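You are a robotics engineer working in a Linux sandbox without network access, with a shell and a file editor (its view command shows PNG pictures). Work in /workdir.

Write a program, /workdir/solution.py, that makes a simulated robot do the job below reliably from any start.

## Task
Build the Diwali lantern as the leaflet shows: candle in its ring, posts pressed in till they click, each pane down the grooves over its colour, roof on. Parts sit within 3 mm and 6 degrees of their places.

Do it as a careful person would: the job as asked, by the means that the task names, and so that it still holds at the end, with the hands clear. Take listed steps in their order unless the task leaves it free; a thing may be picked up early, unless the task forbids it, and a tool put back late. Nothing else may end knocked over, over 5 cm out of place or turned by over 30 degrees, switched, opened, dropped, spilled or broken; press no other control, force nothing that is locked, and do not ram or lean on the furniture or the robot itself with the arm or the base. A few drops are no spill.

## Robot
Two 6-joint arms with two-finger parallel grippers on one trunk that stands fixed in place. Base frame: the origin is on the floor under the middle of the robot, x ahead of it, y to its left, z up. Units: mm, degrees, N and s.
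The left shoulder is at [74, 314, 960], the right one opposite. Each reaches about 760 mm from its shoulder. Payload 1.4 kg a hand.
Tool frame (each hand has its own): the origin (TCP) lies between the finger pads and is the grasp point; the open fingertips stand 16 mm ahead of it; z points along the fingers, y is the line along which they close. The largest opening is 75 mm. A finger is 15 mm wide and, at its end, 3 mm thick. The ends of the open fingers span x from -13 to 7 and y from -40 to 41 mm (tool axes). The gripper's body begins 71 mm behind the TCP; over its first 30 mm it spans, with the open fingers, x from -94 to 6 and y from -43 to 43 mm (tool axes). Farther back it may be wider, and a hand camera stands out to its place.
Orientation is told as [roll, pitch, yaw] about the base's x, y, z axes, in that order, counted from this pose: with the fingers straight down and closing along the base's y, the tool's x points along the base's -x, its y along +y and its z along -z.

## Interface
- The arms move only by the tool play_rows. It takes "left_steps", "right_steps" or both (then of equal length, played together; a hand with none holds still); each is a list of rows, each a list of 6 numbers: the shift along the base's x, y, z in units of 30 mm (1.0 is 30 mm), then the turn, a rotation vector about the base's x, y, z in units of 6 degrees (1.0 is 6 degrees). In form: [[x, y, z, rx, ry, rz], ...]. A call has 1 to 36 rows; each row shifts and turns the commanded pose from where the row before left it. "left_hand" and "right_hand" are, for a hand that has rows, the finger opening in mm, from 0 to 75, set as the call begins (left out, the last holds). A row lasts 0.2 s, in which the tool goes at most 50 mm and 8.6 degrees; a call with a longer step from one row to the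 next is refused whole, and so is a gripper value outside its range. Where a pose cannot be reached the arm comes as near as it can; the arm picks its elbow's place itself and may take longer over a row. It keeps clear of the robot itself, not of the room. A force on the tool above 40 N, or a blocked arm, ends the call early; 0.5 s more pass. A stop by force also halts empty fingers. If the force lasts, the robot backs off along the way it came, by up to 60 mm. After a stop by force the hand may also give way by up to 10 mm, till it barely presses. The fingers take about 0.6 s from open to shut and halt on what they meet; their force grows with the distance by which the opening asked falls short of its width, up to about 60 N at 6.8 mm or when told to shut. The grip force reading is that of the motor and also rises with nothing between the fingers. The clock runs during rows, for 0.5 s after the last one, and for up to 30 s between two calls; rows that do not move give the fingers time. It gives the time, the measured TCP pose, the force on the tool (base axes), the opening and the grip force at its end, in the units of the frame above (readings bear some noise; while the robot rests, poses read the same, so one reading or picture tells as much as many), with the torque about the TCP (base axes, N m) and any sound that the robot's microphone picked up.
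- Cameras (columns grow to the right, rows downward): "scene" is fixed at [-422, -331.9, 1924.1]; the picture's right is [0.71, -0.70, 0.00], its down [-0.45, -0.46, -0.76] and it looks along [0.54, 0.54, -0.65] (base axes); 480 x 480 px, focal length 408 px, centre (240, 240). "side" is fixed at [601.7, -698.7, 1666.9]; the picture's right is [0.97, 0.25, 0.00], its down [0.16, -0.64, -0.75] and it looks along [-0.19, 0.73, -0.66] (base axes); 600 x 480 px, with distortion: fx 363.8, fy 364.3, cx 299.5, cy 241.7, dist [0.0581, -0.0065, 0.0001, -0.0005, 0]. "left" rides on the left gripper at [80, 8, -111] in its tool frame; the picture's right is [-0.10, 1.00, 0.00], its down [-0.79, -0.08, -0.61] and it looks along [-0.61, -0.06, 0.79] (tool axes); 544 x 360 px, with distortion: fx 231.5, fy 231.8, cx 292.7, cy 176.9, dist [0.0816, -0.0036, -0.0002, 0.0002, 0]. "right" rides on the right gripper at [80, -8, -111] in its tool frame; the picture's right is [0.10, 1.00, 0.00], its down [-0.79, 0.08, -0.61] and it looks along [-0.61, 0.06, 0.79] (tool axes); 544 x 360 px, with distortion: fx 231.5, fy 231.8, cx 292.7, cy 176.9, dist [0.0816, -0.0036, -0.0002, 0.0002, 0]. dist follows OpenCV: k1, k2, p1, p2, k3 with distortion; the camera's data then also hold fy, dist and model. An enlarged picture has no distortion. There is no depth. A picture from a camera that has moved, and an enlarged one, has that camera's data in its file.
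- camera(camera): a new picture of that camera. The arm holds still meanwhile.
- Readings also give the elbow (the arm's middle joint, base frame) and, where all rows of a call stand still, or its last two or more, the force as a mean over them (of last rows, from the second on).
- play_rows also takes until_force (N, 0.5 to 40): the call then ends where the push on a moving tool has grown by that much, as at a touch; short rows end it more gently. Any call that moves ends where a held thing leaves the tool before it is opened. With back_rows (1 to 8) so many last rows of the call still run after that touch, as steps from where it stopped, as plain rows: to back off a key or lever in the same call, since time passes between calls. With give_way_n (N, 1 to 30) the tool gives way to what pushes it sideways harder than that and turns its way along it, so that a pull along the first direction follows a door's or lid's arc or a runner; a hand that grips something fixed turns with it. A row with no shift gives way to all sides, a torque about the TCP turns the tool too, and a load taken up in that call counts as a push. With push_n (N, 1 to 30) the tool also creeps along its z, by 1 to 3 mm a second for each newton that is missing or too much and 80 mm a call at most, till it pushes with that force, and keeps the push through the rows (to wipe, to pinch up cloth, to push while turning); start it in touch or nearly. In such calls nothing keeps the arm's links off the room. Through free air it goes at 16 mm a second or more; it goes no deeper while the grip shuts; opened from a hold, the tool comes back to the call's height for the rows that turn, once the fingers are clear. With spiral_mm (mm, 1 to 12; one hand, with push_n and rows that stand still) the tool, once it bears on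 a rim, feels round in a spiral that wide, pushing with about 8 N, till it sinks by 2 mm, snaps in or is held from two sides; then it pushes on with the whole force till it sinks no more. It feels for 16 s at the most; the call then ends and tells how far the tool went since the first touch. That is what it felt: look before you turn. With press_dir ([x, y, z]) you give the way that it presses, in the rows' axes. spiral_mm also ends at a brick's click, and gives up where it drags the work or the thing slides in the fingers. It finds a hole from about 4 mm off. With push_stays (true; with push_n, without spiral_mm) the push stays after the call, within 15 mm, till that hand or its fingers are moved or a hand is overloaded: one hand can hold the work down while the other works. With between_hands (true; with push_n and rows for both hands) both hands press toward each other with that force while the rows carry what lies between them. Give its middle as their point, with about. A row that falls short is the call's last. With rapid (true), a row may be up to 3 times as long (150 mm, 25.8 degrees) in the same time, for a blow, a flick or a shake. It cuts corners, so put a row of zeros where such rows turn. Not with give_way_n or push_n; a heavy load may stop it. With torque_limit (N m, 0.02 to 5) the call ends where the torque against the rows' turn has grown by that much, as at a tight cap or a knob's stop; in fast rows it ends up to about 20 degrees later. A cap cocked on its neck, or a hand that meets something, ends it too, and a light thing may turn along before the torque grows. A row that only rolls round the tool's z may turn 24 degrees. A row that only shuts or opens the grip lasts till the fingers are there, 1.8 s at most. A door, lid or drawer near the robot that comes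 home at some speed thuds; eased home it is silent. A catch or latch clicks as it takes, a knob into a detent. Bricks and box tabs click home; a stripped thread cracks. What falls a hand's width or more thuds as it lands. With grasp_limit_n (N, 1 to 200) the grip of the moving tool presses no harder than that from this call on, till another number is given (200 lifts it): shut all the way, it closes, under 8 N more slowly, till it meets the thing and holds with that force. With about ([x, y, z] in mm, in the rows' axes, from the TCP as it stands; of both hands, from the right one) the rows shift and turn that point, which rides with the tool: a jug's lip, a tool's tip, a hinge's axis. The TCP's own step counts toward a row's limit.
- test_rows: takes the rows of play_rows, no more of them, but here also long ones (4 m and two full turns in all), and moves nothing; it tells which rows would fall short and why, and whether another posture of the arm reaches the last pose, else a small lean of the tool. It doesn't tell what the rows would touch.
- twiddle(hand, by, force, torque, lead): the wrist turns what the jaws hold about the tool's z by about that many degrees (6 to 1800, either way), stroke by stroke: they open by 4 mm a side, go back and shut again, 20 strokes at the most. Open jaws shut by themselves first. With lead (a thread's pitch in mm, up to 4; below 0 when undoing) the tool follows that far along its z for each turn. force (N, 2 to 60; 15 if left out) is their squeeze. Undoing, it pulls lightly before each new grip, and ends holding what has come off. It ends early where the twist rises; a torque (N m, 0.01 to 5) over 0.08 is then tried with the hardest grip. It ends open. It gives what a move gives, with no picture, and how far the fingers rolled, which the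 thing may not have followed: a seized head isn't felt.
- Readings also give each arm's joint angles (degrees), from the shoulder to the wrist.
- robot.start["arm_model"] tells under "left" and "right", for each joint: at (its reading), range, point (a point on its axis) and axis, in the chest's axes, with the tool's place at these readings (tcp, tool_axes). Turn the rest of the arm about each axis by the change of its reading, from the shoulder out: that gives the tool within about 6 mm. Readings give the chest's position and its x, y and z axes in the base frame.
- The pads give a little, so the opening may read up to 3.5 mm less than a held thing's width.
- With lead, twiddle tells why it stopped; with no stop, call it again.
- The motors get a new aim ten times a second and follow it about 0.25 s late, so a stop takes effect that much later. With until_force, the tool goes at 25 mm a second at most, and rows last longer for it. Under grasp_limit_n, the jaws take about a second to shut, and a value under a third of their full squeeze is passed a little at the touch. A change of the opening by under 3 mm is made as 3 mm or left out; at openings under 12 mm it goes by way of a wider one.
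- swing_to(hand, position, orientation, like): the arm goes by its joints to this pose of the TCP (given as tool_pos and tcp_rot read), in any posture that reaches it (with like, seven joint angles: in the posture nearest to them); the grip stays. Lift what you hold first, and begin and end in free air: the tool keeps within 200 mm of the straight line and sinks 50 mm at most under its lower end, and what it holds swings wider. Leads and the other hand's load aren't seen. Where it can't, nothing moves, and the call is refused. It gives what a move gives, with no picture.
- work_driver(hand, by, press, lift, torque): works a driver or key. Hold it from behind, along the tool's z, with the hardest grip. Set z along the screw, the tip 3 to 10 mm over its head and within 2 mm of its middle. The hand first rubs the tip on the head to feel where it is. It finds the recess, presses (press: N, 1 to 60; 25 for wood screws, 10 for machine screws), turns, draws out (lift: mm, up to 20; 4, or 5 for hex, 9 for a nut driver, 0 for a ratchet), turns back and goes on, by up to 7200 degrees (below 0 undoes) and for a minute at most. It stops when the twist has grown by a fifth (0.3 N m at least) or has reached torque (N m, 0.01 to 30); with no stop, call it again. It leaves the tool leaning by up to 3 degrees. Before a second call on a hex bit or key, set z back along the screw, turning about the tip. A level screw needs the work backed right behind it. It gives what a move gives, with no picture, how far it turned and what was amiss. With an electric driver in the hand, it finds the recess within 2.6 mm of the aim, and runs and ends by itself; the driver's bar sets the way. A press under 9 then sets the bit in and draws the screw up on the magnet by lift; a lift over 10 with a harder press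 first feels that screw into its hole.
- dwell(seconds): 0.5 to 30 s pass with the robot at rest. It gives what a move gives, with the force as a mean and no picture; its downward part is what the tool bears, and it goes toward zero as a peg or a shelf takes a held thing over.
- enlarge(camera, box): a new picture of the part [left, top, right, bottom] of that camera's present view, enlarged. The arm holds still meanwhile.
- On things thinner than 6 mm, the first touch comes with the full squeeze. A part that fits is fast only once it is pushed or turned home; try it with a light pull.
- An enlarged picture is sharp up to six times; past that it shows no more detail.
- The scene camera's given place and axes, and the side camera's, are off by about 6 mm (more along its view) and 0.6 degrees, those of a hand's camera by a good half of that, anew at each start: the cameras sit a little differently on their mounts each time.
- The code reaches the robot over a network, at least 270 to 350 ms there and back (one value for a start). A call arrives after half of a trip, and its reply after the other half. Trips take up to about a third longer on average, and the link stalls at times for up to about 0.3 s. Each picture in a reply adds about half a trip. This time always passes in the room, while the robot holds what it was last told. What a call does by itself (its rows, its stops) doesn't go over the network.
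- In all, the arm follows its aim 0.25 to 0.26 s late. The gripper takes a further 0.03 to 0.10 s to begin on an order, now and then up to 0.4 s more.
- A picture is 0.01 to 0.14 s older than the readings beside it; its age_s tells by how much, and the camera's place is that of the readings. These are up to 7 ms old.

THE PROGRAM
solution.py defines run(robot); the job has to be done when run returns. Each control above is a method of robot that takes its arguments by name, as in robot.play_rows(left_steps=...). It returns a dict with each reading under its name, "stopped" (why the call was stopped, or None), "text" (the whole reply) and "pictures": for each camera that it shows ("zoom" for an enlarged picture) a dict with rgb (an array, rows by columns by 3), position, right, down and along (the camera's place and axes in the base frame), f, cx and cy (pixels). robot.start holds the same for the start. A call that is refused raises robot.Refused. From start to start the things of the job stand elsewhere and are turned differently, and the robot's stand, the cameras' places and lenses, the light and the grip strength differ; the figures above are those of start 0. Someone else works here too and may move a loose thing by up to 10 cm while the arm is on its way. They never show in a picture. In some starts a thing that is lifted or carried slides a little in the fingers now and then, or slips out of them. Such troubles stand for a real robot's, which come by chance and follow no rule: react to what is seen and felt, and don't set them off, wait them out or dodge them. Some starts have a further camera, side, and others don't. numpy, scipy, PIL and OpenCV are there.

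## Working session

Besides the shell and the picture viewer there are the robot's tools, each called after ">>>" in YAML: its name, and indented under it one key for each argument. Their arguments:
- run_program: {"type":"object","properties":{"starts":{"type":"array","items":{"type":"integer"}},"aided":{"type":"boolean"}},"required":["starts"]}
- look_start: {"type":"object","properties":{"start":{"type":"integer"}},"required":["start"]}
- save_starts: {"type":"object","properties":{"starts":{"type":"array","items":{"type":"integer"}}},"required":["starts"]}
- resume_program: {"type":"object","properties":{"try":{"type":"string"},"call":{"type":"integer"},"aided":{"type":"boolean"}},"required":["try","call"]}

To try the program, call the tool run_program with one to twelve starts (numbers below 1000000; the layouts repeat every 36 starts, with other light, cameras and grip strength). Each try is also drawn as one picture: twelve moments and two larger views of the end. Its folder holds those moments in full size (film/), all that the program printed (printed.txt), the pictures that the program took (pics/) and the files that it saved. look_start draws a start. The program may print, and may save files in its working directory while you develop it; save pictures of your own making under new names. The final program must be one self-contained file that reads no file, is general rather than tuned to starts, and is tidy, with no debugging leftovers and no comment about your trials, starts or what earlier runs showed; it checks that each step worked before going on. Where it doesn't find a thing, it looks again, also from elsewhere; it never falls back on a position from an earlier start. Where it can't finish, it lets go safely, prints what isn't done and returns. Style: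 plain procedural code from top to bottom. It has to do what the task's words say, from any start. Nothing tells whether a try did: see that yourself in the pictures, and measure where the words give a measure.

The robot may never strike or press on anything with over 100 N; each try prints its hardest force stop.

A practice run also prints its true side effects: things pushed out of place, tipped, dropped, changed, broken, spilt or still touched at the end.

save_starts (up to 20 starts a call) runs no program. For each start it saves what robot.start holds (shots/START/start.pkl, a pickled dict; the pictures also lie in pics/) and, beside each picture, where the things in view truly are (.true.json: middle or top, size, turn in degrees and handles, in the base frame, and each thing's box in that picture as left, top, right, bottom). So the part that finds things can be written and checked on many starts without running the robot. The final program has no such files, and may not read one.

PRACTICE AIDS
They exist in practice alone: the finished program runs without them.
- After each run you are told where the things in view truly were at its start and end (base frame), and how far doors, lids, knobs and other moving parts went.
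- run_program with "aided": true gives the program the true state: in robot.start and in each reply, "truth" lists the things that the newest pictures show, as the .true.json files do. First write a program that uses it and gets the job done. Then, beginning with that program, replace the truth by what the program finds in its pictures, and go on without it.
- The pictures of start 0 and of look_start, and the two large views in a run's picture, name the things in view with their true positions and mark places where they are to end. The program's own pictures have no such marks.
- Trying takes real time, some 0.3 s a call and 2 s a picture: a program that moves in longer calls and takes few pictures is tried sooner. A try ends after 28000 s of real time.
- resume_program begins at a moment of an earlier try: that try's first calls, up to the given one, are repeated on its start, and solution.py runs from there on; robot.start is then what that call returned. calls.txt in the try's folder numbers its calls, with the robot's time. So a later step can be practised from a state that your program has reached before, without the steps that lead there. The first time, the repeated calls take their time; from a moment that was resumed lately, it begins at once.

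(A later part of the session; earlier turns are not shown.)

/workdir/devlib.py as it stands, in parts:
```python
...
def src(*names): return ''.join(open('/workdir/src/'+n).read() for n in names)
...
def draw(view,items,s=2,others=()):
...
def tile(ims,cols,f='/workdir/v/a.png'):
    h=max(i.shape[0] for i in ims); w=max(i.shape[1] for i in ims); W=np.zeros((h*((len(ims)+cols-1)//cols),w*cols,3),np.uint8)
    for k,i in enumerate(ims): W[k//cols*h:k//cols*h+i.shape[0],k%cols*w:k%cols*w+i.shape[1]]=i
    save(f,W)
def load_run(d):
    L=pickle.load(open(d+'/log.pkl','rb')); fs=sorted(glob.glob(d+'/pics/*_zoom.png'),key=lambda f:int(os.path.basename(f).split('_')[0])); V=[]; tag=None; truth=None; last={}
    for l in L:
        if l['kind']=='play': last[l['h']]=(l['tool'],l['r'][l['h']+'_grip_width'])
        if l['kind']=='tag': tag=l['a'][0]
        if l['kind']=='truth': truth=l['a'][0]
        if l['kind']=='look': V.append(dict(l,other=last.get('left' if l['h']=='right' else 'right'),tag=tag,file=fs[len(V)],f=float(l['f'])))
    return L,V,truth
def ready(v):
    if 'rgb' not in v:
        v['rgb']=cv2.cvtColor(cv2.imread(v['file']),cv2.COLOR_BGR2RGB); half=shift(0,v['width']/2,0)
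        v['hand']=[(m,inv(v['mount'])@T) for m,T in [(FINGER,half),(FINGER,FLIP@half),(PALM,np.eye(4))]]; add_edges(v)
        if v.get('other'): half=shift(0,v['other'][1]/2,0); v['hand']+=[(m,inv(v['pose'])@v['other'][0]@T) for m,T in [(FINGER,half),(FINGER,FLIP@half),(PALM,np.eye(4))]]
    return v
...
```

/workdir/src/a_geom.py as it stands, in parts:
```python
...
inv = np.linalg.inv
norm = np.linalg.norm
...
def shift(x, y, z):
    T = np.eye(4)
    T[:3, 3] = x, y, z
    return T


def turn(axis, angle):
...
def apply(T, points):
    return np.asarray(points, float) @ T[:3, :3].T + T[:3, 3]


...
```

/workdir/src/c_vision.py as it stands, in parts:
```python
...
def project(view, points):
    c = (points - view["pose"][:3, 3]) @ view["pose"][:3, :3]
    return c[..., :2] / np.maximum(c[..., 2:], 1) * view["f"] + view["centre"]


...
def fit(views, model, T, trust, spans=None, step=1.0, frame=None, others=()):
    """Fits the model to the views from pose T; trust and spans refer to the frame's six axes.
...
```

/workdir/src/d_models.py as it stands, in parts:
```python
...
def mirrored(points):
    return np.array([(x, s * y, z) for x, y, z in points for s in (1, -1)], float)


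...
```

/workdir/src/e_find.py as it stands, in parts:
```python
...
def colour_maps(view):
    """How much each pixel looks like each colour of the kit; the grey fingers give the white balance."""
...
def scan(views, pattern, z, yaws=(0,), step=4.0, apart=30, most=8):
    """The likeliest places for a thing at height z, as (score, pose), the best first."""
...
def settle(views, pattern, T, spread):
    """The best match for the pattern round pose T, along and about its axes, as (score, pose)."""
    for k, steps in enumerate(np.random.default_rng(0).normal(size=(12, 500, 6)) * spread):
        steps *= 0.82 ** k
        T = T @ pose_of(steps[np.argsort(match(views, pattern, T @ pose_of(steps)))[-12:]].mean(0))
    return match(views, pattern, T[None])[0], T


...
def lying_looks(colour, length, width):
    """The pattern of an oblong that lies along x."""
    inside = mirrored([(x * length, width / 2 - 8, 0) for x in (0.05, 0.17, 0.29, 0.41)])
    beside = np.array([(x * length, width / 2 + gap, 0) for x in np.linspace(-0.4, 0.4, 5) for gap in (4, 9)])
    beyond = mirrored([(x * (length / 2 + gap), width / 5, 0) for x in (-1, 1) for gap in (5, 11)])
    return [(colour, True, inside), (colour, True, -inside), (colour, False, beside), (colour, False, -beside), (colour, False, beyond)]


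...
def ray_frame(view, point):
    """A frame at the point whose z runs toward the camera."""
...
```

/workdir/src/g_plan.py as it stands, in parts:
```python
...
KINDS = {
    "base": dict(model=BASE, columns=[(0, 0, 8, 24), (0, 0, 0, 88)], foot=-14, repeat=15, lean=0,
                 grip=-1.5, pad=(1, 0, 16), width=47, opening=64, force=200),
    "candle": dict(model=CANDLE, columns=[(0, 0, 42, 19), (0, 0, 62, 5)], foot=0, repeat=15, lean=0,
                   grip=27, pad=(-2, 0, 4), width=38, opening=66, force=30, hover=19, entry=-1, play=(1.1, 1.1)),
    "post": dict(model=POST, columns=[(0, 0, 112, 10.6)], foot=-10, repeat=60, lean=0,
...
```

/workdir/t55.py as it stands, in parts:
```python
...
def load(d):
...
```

View /workdir/v/a.png

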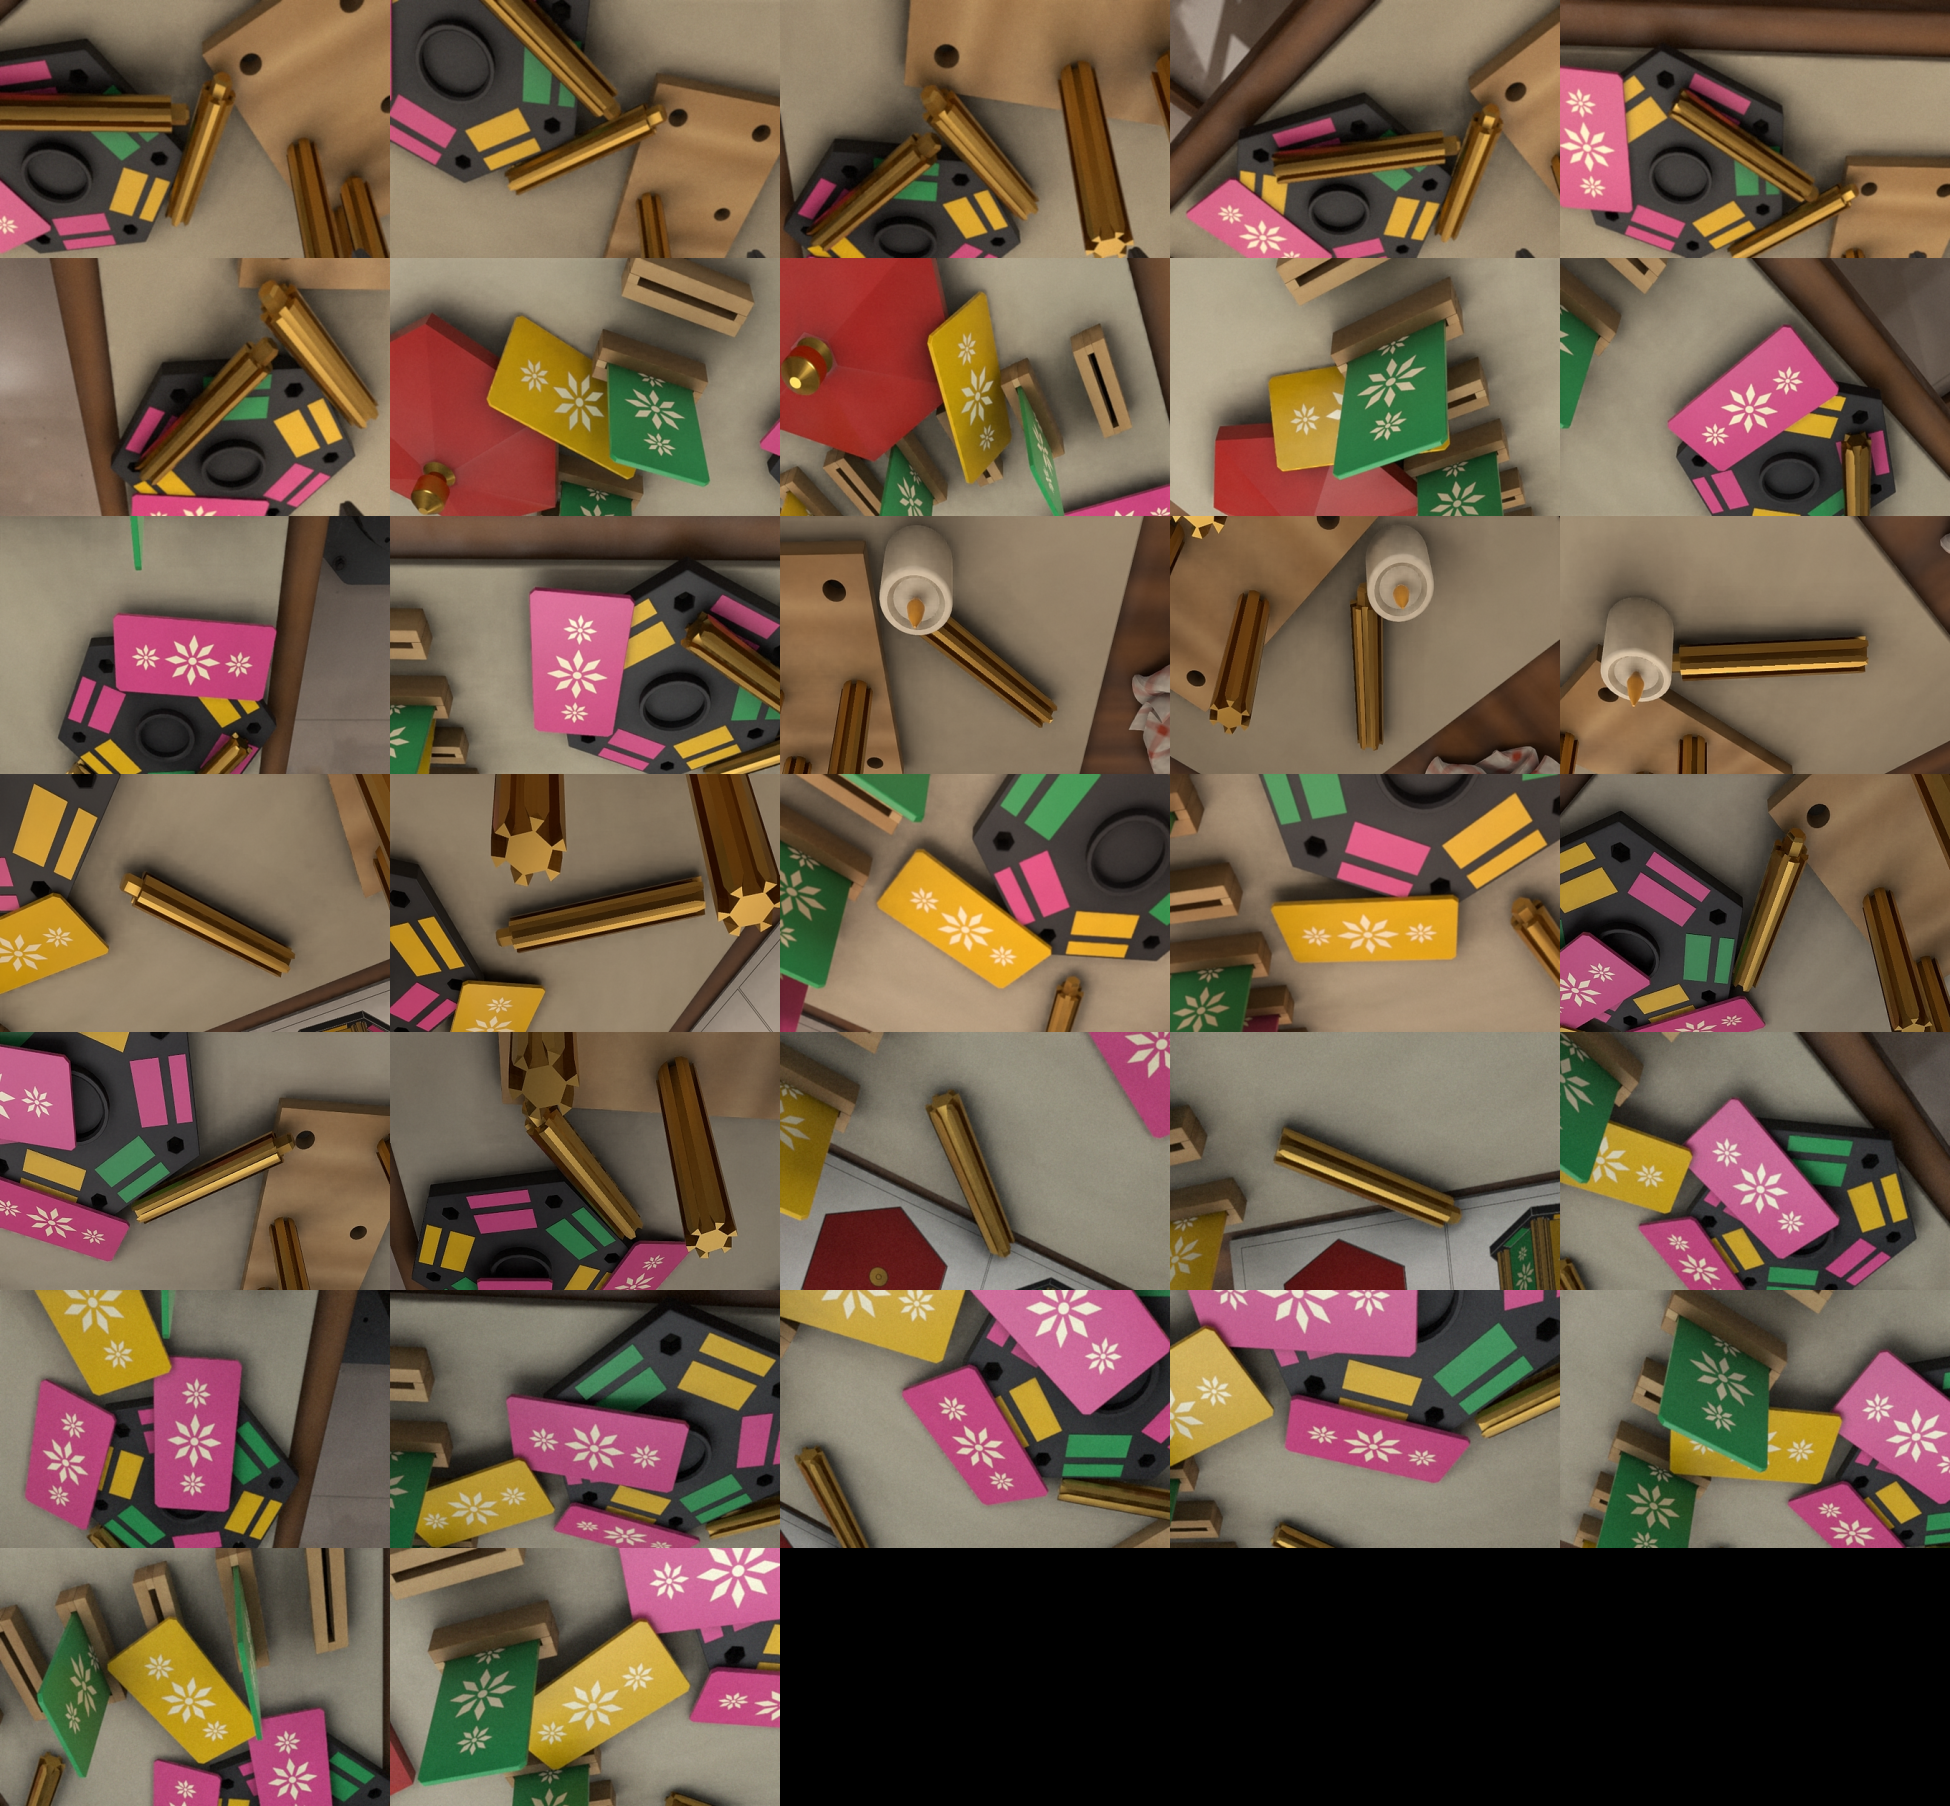

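```bash
cd /workdir; cat > t81.py <<'E'
exec(open('devlib.py').read()); exec(src('a_geom.py','b_arm.py','c_vision.py','d_models.py','e_find.py','g_plan.py','z_dbg.py'))
import time
np.set_printoptions(precision=0,suppress=True,linewidth=220)
TR={'032_start14':[('gold',433,91,771),('gold',365,56,777),('yellow',423,-224,777),('pink',369,-60,768)],'033_start22':[('gold',506,346,763),('gold',584,88,763),('yellow',539,-31,763)],
'034_start32':[('gold',381,89,771),('gold',554,-62,763),('pink',333,-54,773),('pink',430,-26,763),('yellow',393,-141,773)]}
def oblong(colour,length,width,gap):
    inside = mirrored([(x * (length/2-gap), width / 2 - gap, 0) for x in (0.1, 0.3, 0.5, 0.7,0.85,1)])
    beside = np.array([(x * length, width / 2 + gap, 0) for x in np.linspace(-0.45, 0.45, 8)])
    beyond = mirrored([(x * (length / 2 + gap), width*y, 0) for x in (-1, 1) for y in (.1,.35)])
    return [(colour, True, inside), (colour, True, -inside), (colour, False, beside), (colour, False, -beside), (colour, False, beyond)]
def fit_fallen(view,name,colour,T,others):
    size=(114,20) if name=='post' else (107,56); model=KINDS[name]['model']
    if name=='post':
        e=apply(inv(T),view['pose'][:3,3]); T=T@turn('x',np.degrees(np.arctan2(-e[1],e[2])))
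    sc,T=settle([view],oblong(colour,*size,5),T,[8,8,8,15*(name=='pane'),10,8])
    sc,T=settle([view],oblong(colour,*size,2),T,[3,3,6,8*(name=='pane'),6,3])
    fits=[]
    for end in (0,180) if name=='post' else (0,):
        P=T@turn('z',end)@turn('y',90)@shift(0,0,-55)
        for sp,step in (([6,2,0,0,0,2],1.2),([1.5,1,0,30,4,0] if name=='post' else [1,1,6,8,6,0],1.0)):
            P,s,_=fit([view],model,P,[4,4,10,10,6,4],sp,step,P@shift(0,0,55)@turn('y',-90),others)
        P,s,_=fit([view],model,P,[4,4,10,10,6,4],None,.8,P@shift(0,0,55)@turn('y',-90),others)
        fits.append((s,P))
    return sc,sorted(fits,key=lambda f:-f[0])
ims=[]
for r in TR:
    L,V,_=load_run('runs/'+r); arms,parts=pickle.load(open('runs/030_%s/state.pkl'%r[4:],'rb')); B=parts[0]['pose']; board=B[2,3]-14
    off=B[:3,3]-{'14':(391,5,767),'22':(440,13,767),'32':(338,-3,767)}[r[-2:]]
    for w,z in zip(V[::2],V[1::2]):
        ready(w); ready(z); w['white']=z['white']=arms[w['h']]['white']
        c,*t=min(TR[r],key=lambda t:norm(project(z,np.array(t[1:],float))-(272,179))); t=np.array(t)+off; name='post' if c=='gold' else 'pane'
        pat=lying_looks(c,116,21) if c=='gold' else lying_looks(c,107,56)
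        known=[(KINDS[p['kind']]['model'],p['pose']) for p in parts if p['pose'] is not None and p['kind']!='base']
        mask=lambda v:dict(v,hand=v['hand']+[(m,inv(v['pose'])@T) for m,T in known])
        C=scan([mask(w)],pat,board+14,range(0,180,12),6.0,30,6); k=np.argmin([norm(T[:2,3]-t[:2]) for _,T in C]) if C else None
        if k is None or norm(C[k][1][:2,3]-t[:2])>30: print(r,z['id'],c,'not found'); ims.append(z['rgb']); continue
        t0=time.time(); sc,F=fit_fallen(z,name,c,C[k][1],known); P=F[0][1]
        print(r,z['id'],c,'rank %d %.2f | settle %.2f'%(k,C[k][0],sc),'shares',['%.2f'%s for s,_ in F],'err',apply(P,(0,0,51 if name=='post' else 53.5))-t,'axis',(P[:3,2]*100),'%.1fs'%(time.time()-t0))
        ims.append(draw(z,[(KINDS[name]['model'],P)],1))
tile([cv2.resize(i,(390,258),interpolation=cv2.INTER_AREA) for i in ims],5)
E
python t81.py
```

```text
032_start14 1 gold rank 4 0.22 | settle 0.76 shares ['0.43', '0.43'] err [ 10.  -3. -12.] axis [-62.  78.  -2.] 0.2s
032_start14 3 gold rank 1 0.30 | settle 0.88 shares ['0.65', '0.52'] err [1. 2. 0.] axis [ 65. -74. -14.] 0.2s
032_start14 5 gold not found
032_start14 7 gold rank 0 0.37 | settle 0.57 shares ['0.77', '0.63'] err [ 2.  3. -1.] axis [-59. -81.  -1.] 0.2s
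032_start14 9 gold rank 1 0.28 | settle 0.34 shares ['0.66', '0.54'] err [ 3.  3. -1.] axis [-59. -81.  -1.] 0.2s
032_start14 11 gold not found
032_start14 13 yellow not found
032_start14 15 yellow rank 2 0.16 | settle 0.22 shares ['0.13'] err [  0.  -3. -13.] axis [ 74.  56. -37.] 0.2s
032_start14 17 yellow not found
032_start14 19 pink rank 0 0.60 | settle 0.91 shares ['0.78'] err [ 1.  4. -2.] axis [100. -10.  -0.] 0.1s
032_start14 21 pink rank 0 0.57 | settle 0.91 shares ['0.74'] err [ 0.  4. -2.] axis [ 99. -10.   0.] 0.1s
032_start14 23 pink rank 0 0.62 | settle 0.99 shares ['0.88'] err [-1.  3.  1.] axis [100. -10.  -0.] 0.1s
033_start22 1 gold rank 2 0.23 | settle 0.44 shares ['0.54', '0.35'] err [-3.  3. -3.] axis [66. 75.  8.] 0.2s
033_start22 3 gold rank 0 0.41 | settle 0.73 shares ['0.54', '0.53'] err [ 3.  8. -8.] axis [69. 72. -0.] 0.2s
033_start22 5 gold rank 4 0.17 | settle 0.91 shares ['0.75', '0.69'] err [-4.  6. -3.] axis [70. 72. -1.] 0.2s
033_start22 7 gold rank 3 0.33 | settle 0.91 shares ['0.75', '0.52'] err [1. 5. 1.] axis [86. 50. -1.] 0.2s
033_start22 9 gold rank 2 0.30 | settle 0.89 shares ['0.81', '0.68'] err [-1.  6.  0.] axis [85. 52.  2.] 0.2s
033_start22 11 yellow rank 0 0.72 | settle 1.00 shares ['0.77'] err [ 3. -1. -4.] axis [  6. 100.   5.] 0.1s
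033_start22 13 yellow rank 0 0.63 | settle 0.91 shares ['0.76'] err [ 2.  2. -2.] axis [  6. 100.   6.] 0.1s
034_start32 1 gold not found
034_start32 3 gold not found
034_start32 5 gold not found
034_start32 7 gold rank 0 0.38 | settle 0.55 shares ['0.75', '0.55'] err [ 3.  3. -2.] axis [-63. -77.   1.] 0.2s
034_start32 9 gold rank 0 0.46 | settle 0.89 shares ['0.72', '0.61'] err [ 3.  4. -1.] axis [-63. -78.   1.] 0.2s
034_start32 11 pink rank 0 0.41 | settle 0.82 shares ['0.77'] err [1. 2. 0.] axis [-0. 99. 14.] 0.1s
034_start32 13 pink rank 2 0.35 | settle 0.76 shares ['0.81'] err [ 1. -0.  1.] axis [-0. 99. 13.] 0.1s
034_start32 15 pink rank 0 0.54 | settle 0.86 shares ['0.91'] err [2. 2. 1.] axis [-1. 99. 14.] 0.1s
034_start32 17 pink rank 0 0.66 | settle 1.00 shares ['0.80'] err [ 2.  3. -1.] axis [30. 95. -1.] 0.1s
034_start32 19 pink rank 0 0.27 | settle 0.89 shares ['0.71'] err [1. 3. 1.] axis [30. 95. -0.] 0.1s
034_start32 21 yellow not found
034_start32 23 yellow rank 0 0.26 | settle 0.67 shares ['0.68'] err [ 4.  2. -3.] axis [-39.  92.  -9.] 0.1s
034_start32 25 yellow rank 1 0.25 | settle 0.59 shares ['0.29'] err [ 9.  7. -8.] axis [-51.  84.  17.] 0.1s
```

```bash
cd /workdir; cat > t82.py <<'E'
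exec(open('devlib.py').read()); exec(src('a_geom.py','b_arm.py','c_vision.py','d_models.py','e_find.py','g_plan.py','z_dbg.py'))
ims=[]
for r,ids in (('034_start32',(0,2,4)),('032_start14',(4,10)),('033_start22',(4,))):
    L,V,_=load_run('runs/'+r); arms,parts=pickle.load(open('runs/030_%s/state.pkl'%r[4:],'rb'))
    known=[(KINDS[p['kind']]['model'],p['pose']) for p in parts if p['pose'] is not None and p['kind']!='base']
    for i in ids:
        v=ready(V[i]); v['white']=arms[v['h']]['white']; v=dict(v,hand=v['hand']+[(m,inv(v['pose'])@T) for m,T in known]); m=colour_maps(v)
        cr=lambda im:cv2.resize(im[:190,130:450].astype(np.uint8),None,fx=1.5,fy=1.5)
        ims+=[cr(v['rgb']),cr(np.dstack([m['gold'],m['flame'],1-m['open']])*255)]
tile(ims,4)
E
python t82.py
```

```text
(no output)
```

View /workdir/v/a.png

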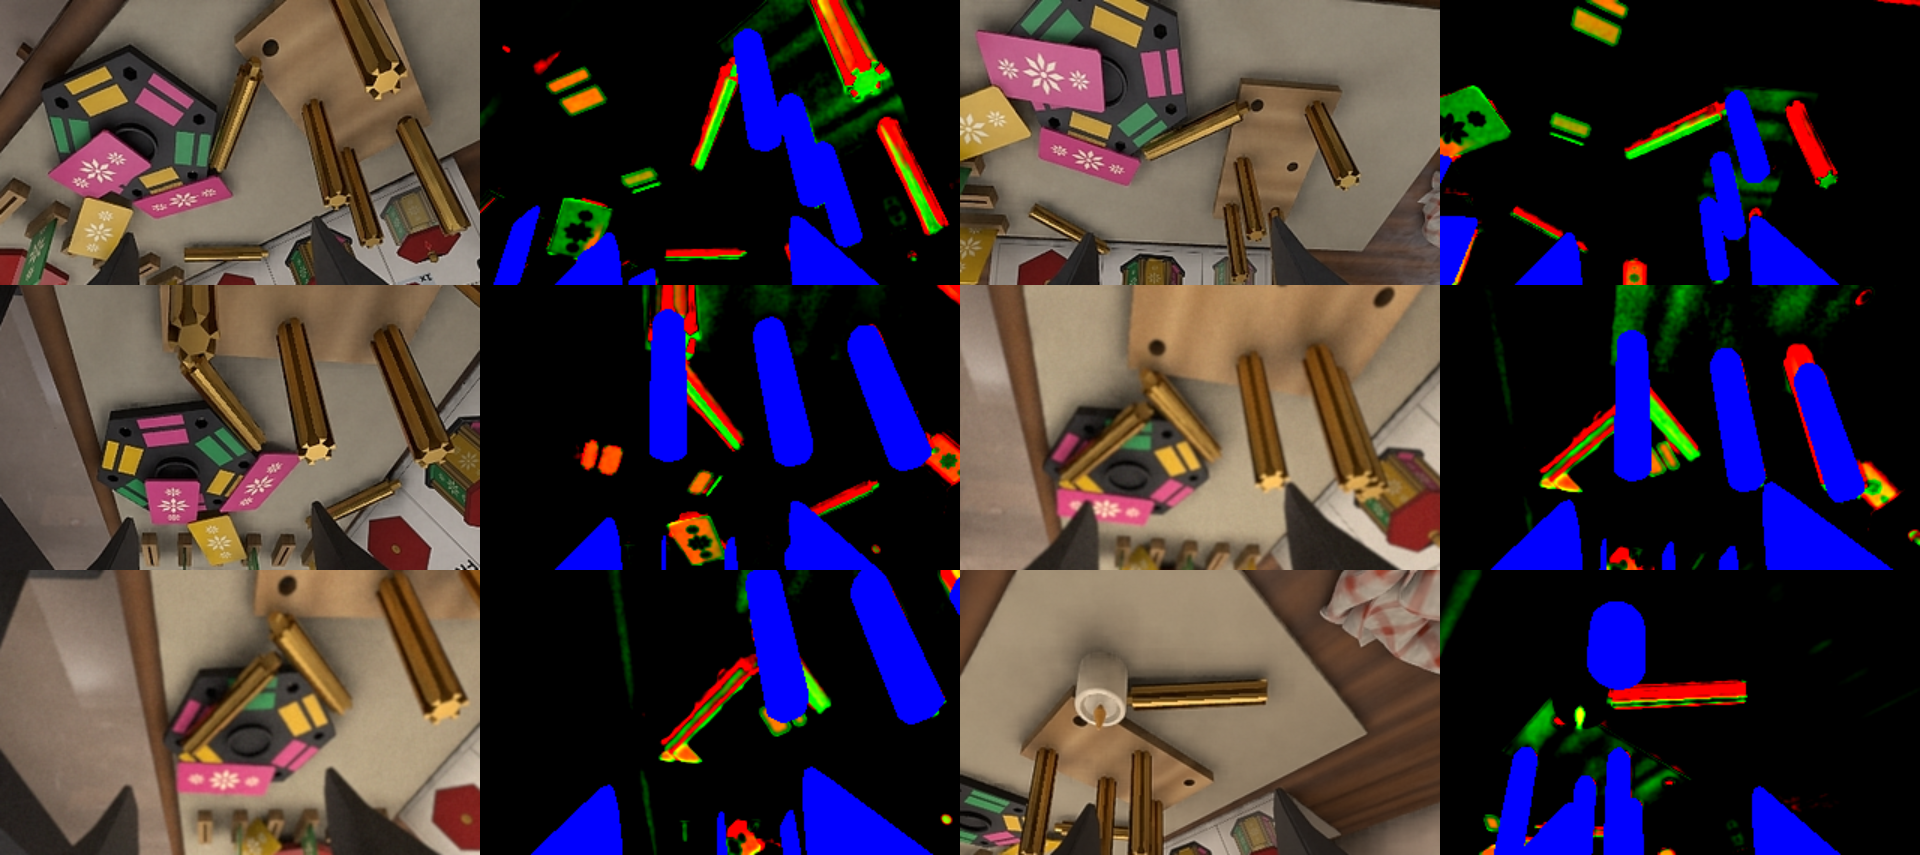

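```bash
cd /workdir; sed -i "s/'gold'/'brass'/g" t81.py; python t81.py | grep brass
```

```text
032_start14 1 brass rank 0 0.43 | settle 0.67 shares ['0.42', '0.41'] err [ 15.  -7. -19.] axis [-62.  78.  -2.] 0.2s
032_start14 3 brass rank 0 0.41 | settle 0.68 shares ['0.65', '0.49'] err [ 1.  2. -0.] axis [ 65. -75. -14.] 0.2s
032_start14 5 brass not found
032_start14 7 brass rank 1 0.38 | settle 0.77 shares ['0.77', '0.63'] err [ 2.  3. -1.] axis [-58. -81.  -1.] 0.2s
032_start14 9 brass rank 2 0.35 | settle 0.78 shares ['0.66', '0.54'] err [ 3.  3. -1.] axis [-59. -81.  -1.] 0.2s
032_start14 11 brass not found
033_start22 1 brass rank 1 0.34 | settle 0.47 shares ['0.54', '0.49'] err [-4.  3. -2.] axis [66. 75.  8.] 0.2s
033_start22 3 brass rank 0 0.61 | settle 0.69 shares ['0.52', '0.49'] err [ 8. 13. -6.] axis [-69. -72.  -3.] 0.2s
033_start22 5 brass rank 0 0.33 | settle 0.85 shares ['0.74', '0.70'] err [-3.  6. -3.] axis [69. 72. -0.] 0.2s
033_start22 7 brass rank 0 0.59 | settle 0.75 shares ['0.75', '0.53'] err [0. 5. 1.] axis [86. 50. -1.] 0.2s
033_start22 9 brass rank 2 0.35 | settle 0.81 shares ['0.49', '0.43'] err [-3. 25. 16.] axis [-85. -53.  -4.] 0.2s
034_start32 1 brass rank 3 0.36 | settle 0.55 shares ['0.46', '0.43'] err [ 12.  -3. -19.] axis [-51.  84. -19.] 0.2s
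034_start32 3 brass rank 2 0.35 | settle 0.49 shares ['0.61', '0.55'] err [-2.  7.  1.] axis [ 55. -83.  -3.] 0.2s
034_start32 5 brass not found
034_start32 7 brass rank 0 0.48 | settle 0.83 shares ['0.75', '0.55'] err [ 3.  3. -2.] axis [-63. -77.   1.] 0.2s
034_start32 9 brass rank 0 0.71 | settle 0.78 shares ['0.38', '0.38'] err [-4.  9.  5.] axis [-59. -81.  -6.] 0.2s
```

```bash
cd /workdir; python - <<'E'
s=open('t81.py').read()
a=s.index('def fit_fallen'); b=s.index('ims=[]')
s=s[:a]+'''def fit_fallen(view,name,colour,T,others):
    size=(116,20) if name=='post' else (107,56); model=KINDS[name]['model']
    if name=='post':
        e=apply(inv(T),view['pose'][:3,3]); T=T@turn('x',np.degrees(np.arctan2(-e[1],e[2])))
    sc,T=settle([view],oblong(colour,*size,5),T,[8,8,2 if name=='post' else 8,15*(name=='pane'),6,8])
    sc,T=settle([view],oblong(colour,*size,2),T,[3,3,0 if name=='post' else 6,8*(name=='pane'),4,3])
    fits=[]
    for end,roll in itertools.product((0,180),(0,20,40)) if name=='post' else ((0,0),):
        P=T@turn('z',end)@turn('y',90)@shift(0,0,-54)@turn('z',roll)
        for sp,step in (([7,2,10,0,8,1.5],1.8),([2,1,4,8,4,0],1.0)):
            P,s,_=fit([view],model,P,[4,4,10,10,6,4],sp,step,ray_frame(view,T[:3,3]) if 0 else P@shift(0,0,54)@turn('z',-roll)@turn('y',-90),others)
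        fits.append((s,P,end))
    fits=[max([f for f in fits if f[2]==e],key=lambda f:f[0])[:2] for e in {f[2] for f in fits}]
    return sc,sorted(fits,key=lambda f:-f[0])
'''+s[b:]
open('t81.py','w').write(s)
E
python t81.py
```

```text
032_start14 1 brass rank 0 0.43 | settle 0.61 shares ['0.61', '0.47'] err [ 1.  2. -0.] axis [ 65. -75. -14.] 0.8s
032_start14 3 brass rank 0 0.41 | settle 0.67 shares ['0.53', '0.50'] err [ 1. -1.  4.] axis [ 56. -83.   8.] 0.8s
032_start14 5 brass not found
032_start14 7 brass rank 1 0.38 | settle 0.75 shares ['0.77', '0.63'] err [ 2.  3. -1.] axis [-59. -81.  -1.] 0.8s
032_start14 9 brass rank 2 0.35 | settle 0.72 shares ['0.66', '0.50'] err [ 3.  3. -1.] axis [-59. -81.  -1.] 0.8s
032_start14 11 brass not found
032_start14 13 yellow not found
032_start14 15 yellow rank 2 0.16 | settle 0.21 shares ['0.10'] err [  0.   1. -17.] axis [ 84.  52. -15.] 0.2s
032_start14 17 yellow not found
032_start14 19 pink rank 0 0.60 | settle 0.91 shares ['0.78'] err [ 1.  4. -2.] axis [100. -10.  -0.] 0.2s
032_start14 21 pink rank 0 0.57 | settle 0.91 shares ['0.75'] err [ 0.  4. -2.] axis [ 99. -10.   0.] 0.2s
032_start14 23 pink rank 0 0.62 | settle 0.98 shares ['0.88'] err [-1.  3.  1.] axis [100. -10.  -0.] 0.2s
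033_start22 1 brass rank 1 0.34 | settle 0.71 shares ['0.56', '0.56'] err [ 0.  8. -2.] axis [71. 69. -8.] 0.8s
033_start22 3 brass rank 0 0.61 | settle 0.69 shares ['0.67', '0.61'] err [0. 5. 1.] axis [69. 73. -1.] 0.8s
033_start22 5 brass rank 0 0.33 | settle 0.83 shares ['0.76', '0.72'] err [-4.  6. -3.] axis [70. 71. -2.] 0.8s
033_start22 7 brass rank 0 0.59 | settle 0.71 shares ['0.75', '0.62'] err [1. 5. 1.] axis [86. 50. -1.] 0.8s
033_start22 9 brass rank 2 0.35 | settle 0.70 shares ['0.81', '0.78'] err [-1.  6.  0.] axis [85. 52.  2.] 0.8s
033_start22 11 yellow rank 0 0.72 | settle 1.00 shares ['0.77'] err [ 3. -1. -4.] axis [  6. 100.   5.] 0.2s
033_start22 13 yellow rank 0 0.63 | settle 0.94 shares ['0.76'] err [ 2.  2. -2.] axis [  6. 100.   6.] 0.2s
034_start32 1 brass rank 3 0.36 | settle 0.48 shares ['0.71', '0.61'] err [-0.  4.  2.] axis [ 60. -79. -13.] 0.8s
034_start32 3 brass rank 2 0.35 | settle 0.49 shares ['0.75', '0.67'] err [0. 5. 0.] axis [ 60. -79. -13.] 0.8s
034_start32 5 brass not found
034_start32 7 brass rank 0 0.48 | settle 0.78 shares ['0.76', '0.54'] err [ 3.  3. -2.] axis [-63. -77.   2.] 0.8s
034_start32 9 brass rank 0 0.71 | settle 0.79 shares ['0.72', '0.55'] err [ 3.  4. -1.] axis [-63. -78.   1.] 0.8s
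034_start32 11 pink rank 0 0.41 | settle 0.69 shares ['0.34'] err [ 5. 24. -2.] axis [ 17.  93. -32.] 0.2s
034_start32 13 pink rank 2 0.35 | settle 0.76 shares ['0.81'] err [ 1. -0.  1.] axis [-0. 99. 13.] 0.2s
034_start32 15 pink rank 0 0.54 | settle 0.84 shares ['0.91'] err [2. 2. 1.] axis [-1. 99. 14.] 0.2s
034_start32 17 pink rank 0 0.66 | settle 1.00 shares ['0.81'] err [ 2.  3. -1.] axis [30. 95. -1.] 0.2s
034_start32 19 pink rank 0 0.27 | settle 0.99 shares ['0.71'] err [1. 3. 1.] axis [30. 95. -0.] 0.2s
034_start32 21 yellow not found
034_start32 23 yellow rank 0 0.26 | settle 0.68 shares ['0.65'] err [ 3. -0.  1.] axis [-37.  92. -12.] 0.2s
034_start32 25 yellow rank 1 0.25 | settle 0.60 shares ['0.29'] err [ 9.  7. -8.] axis [-51.  84.  17.] 0.2s
```

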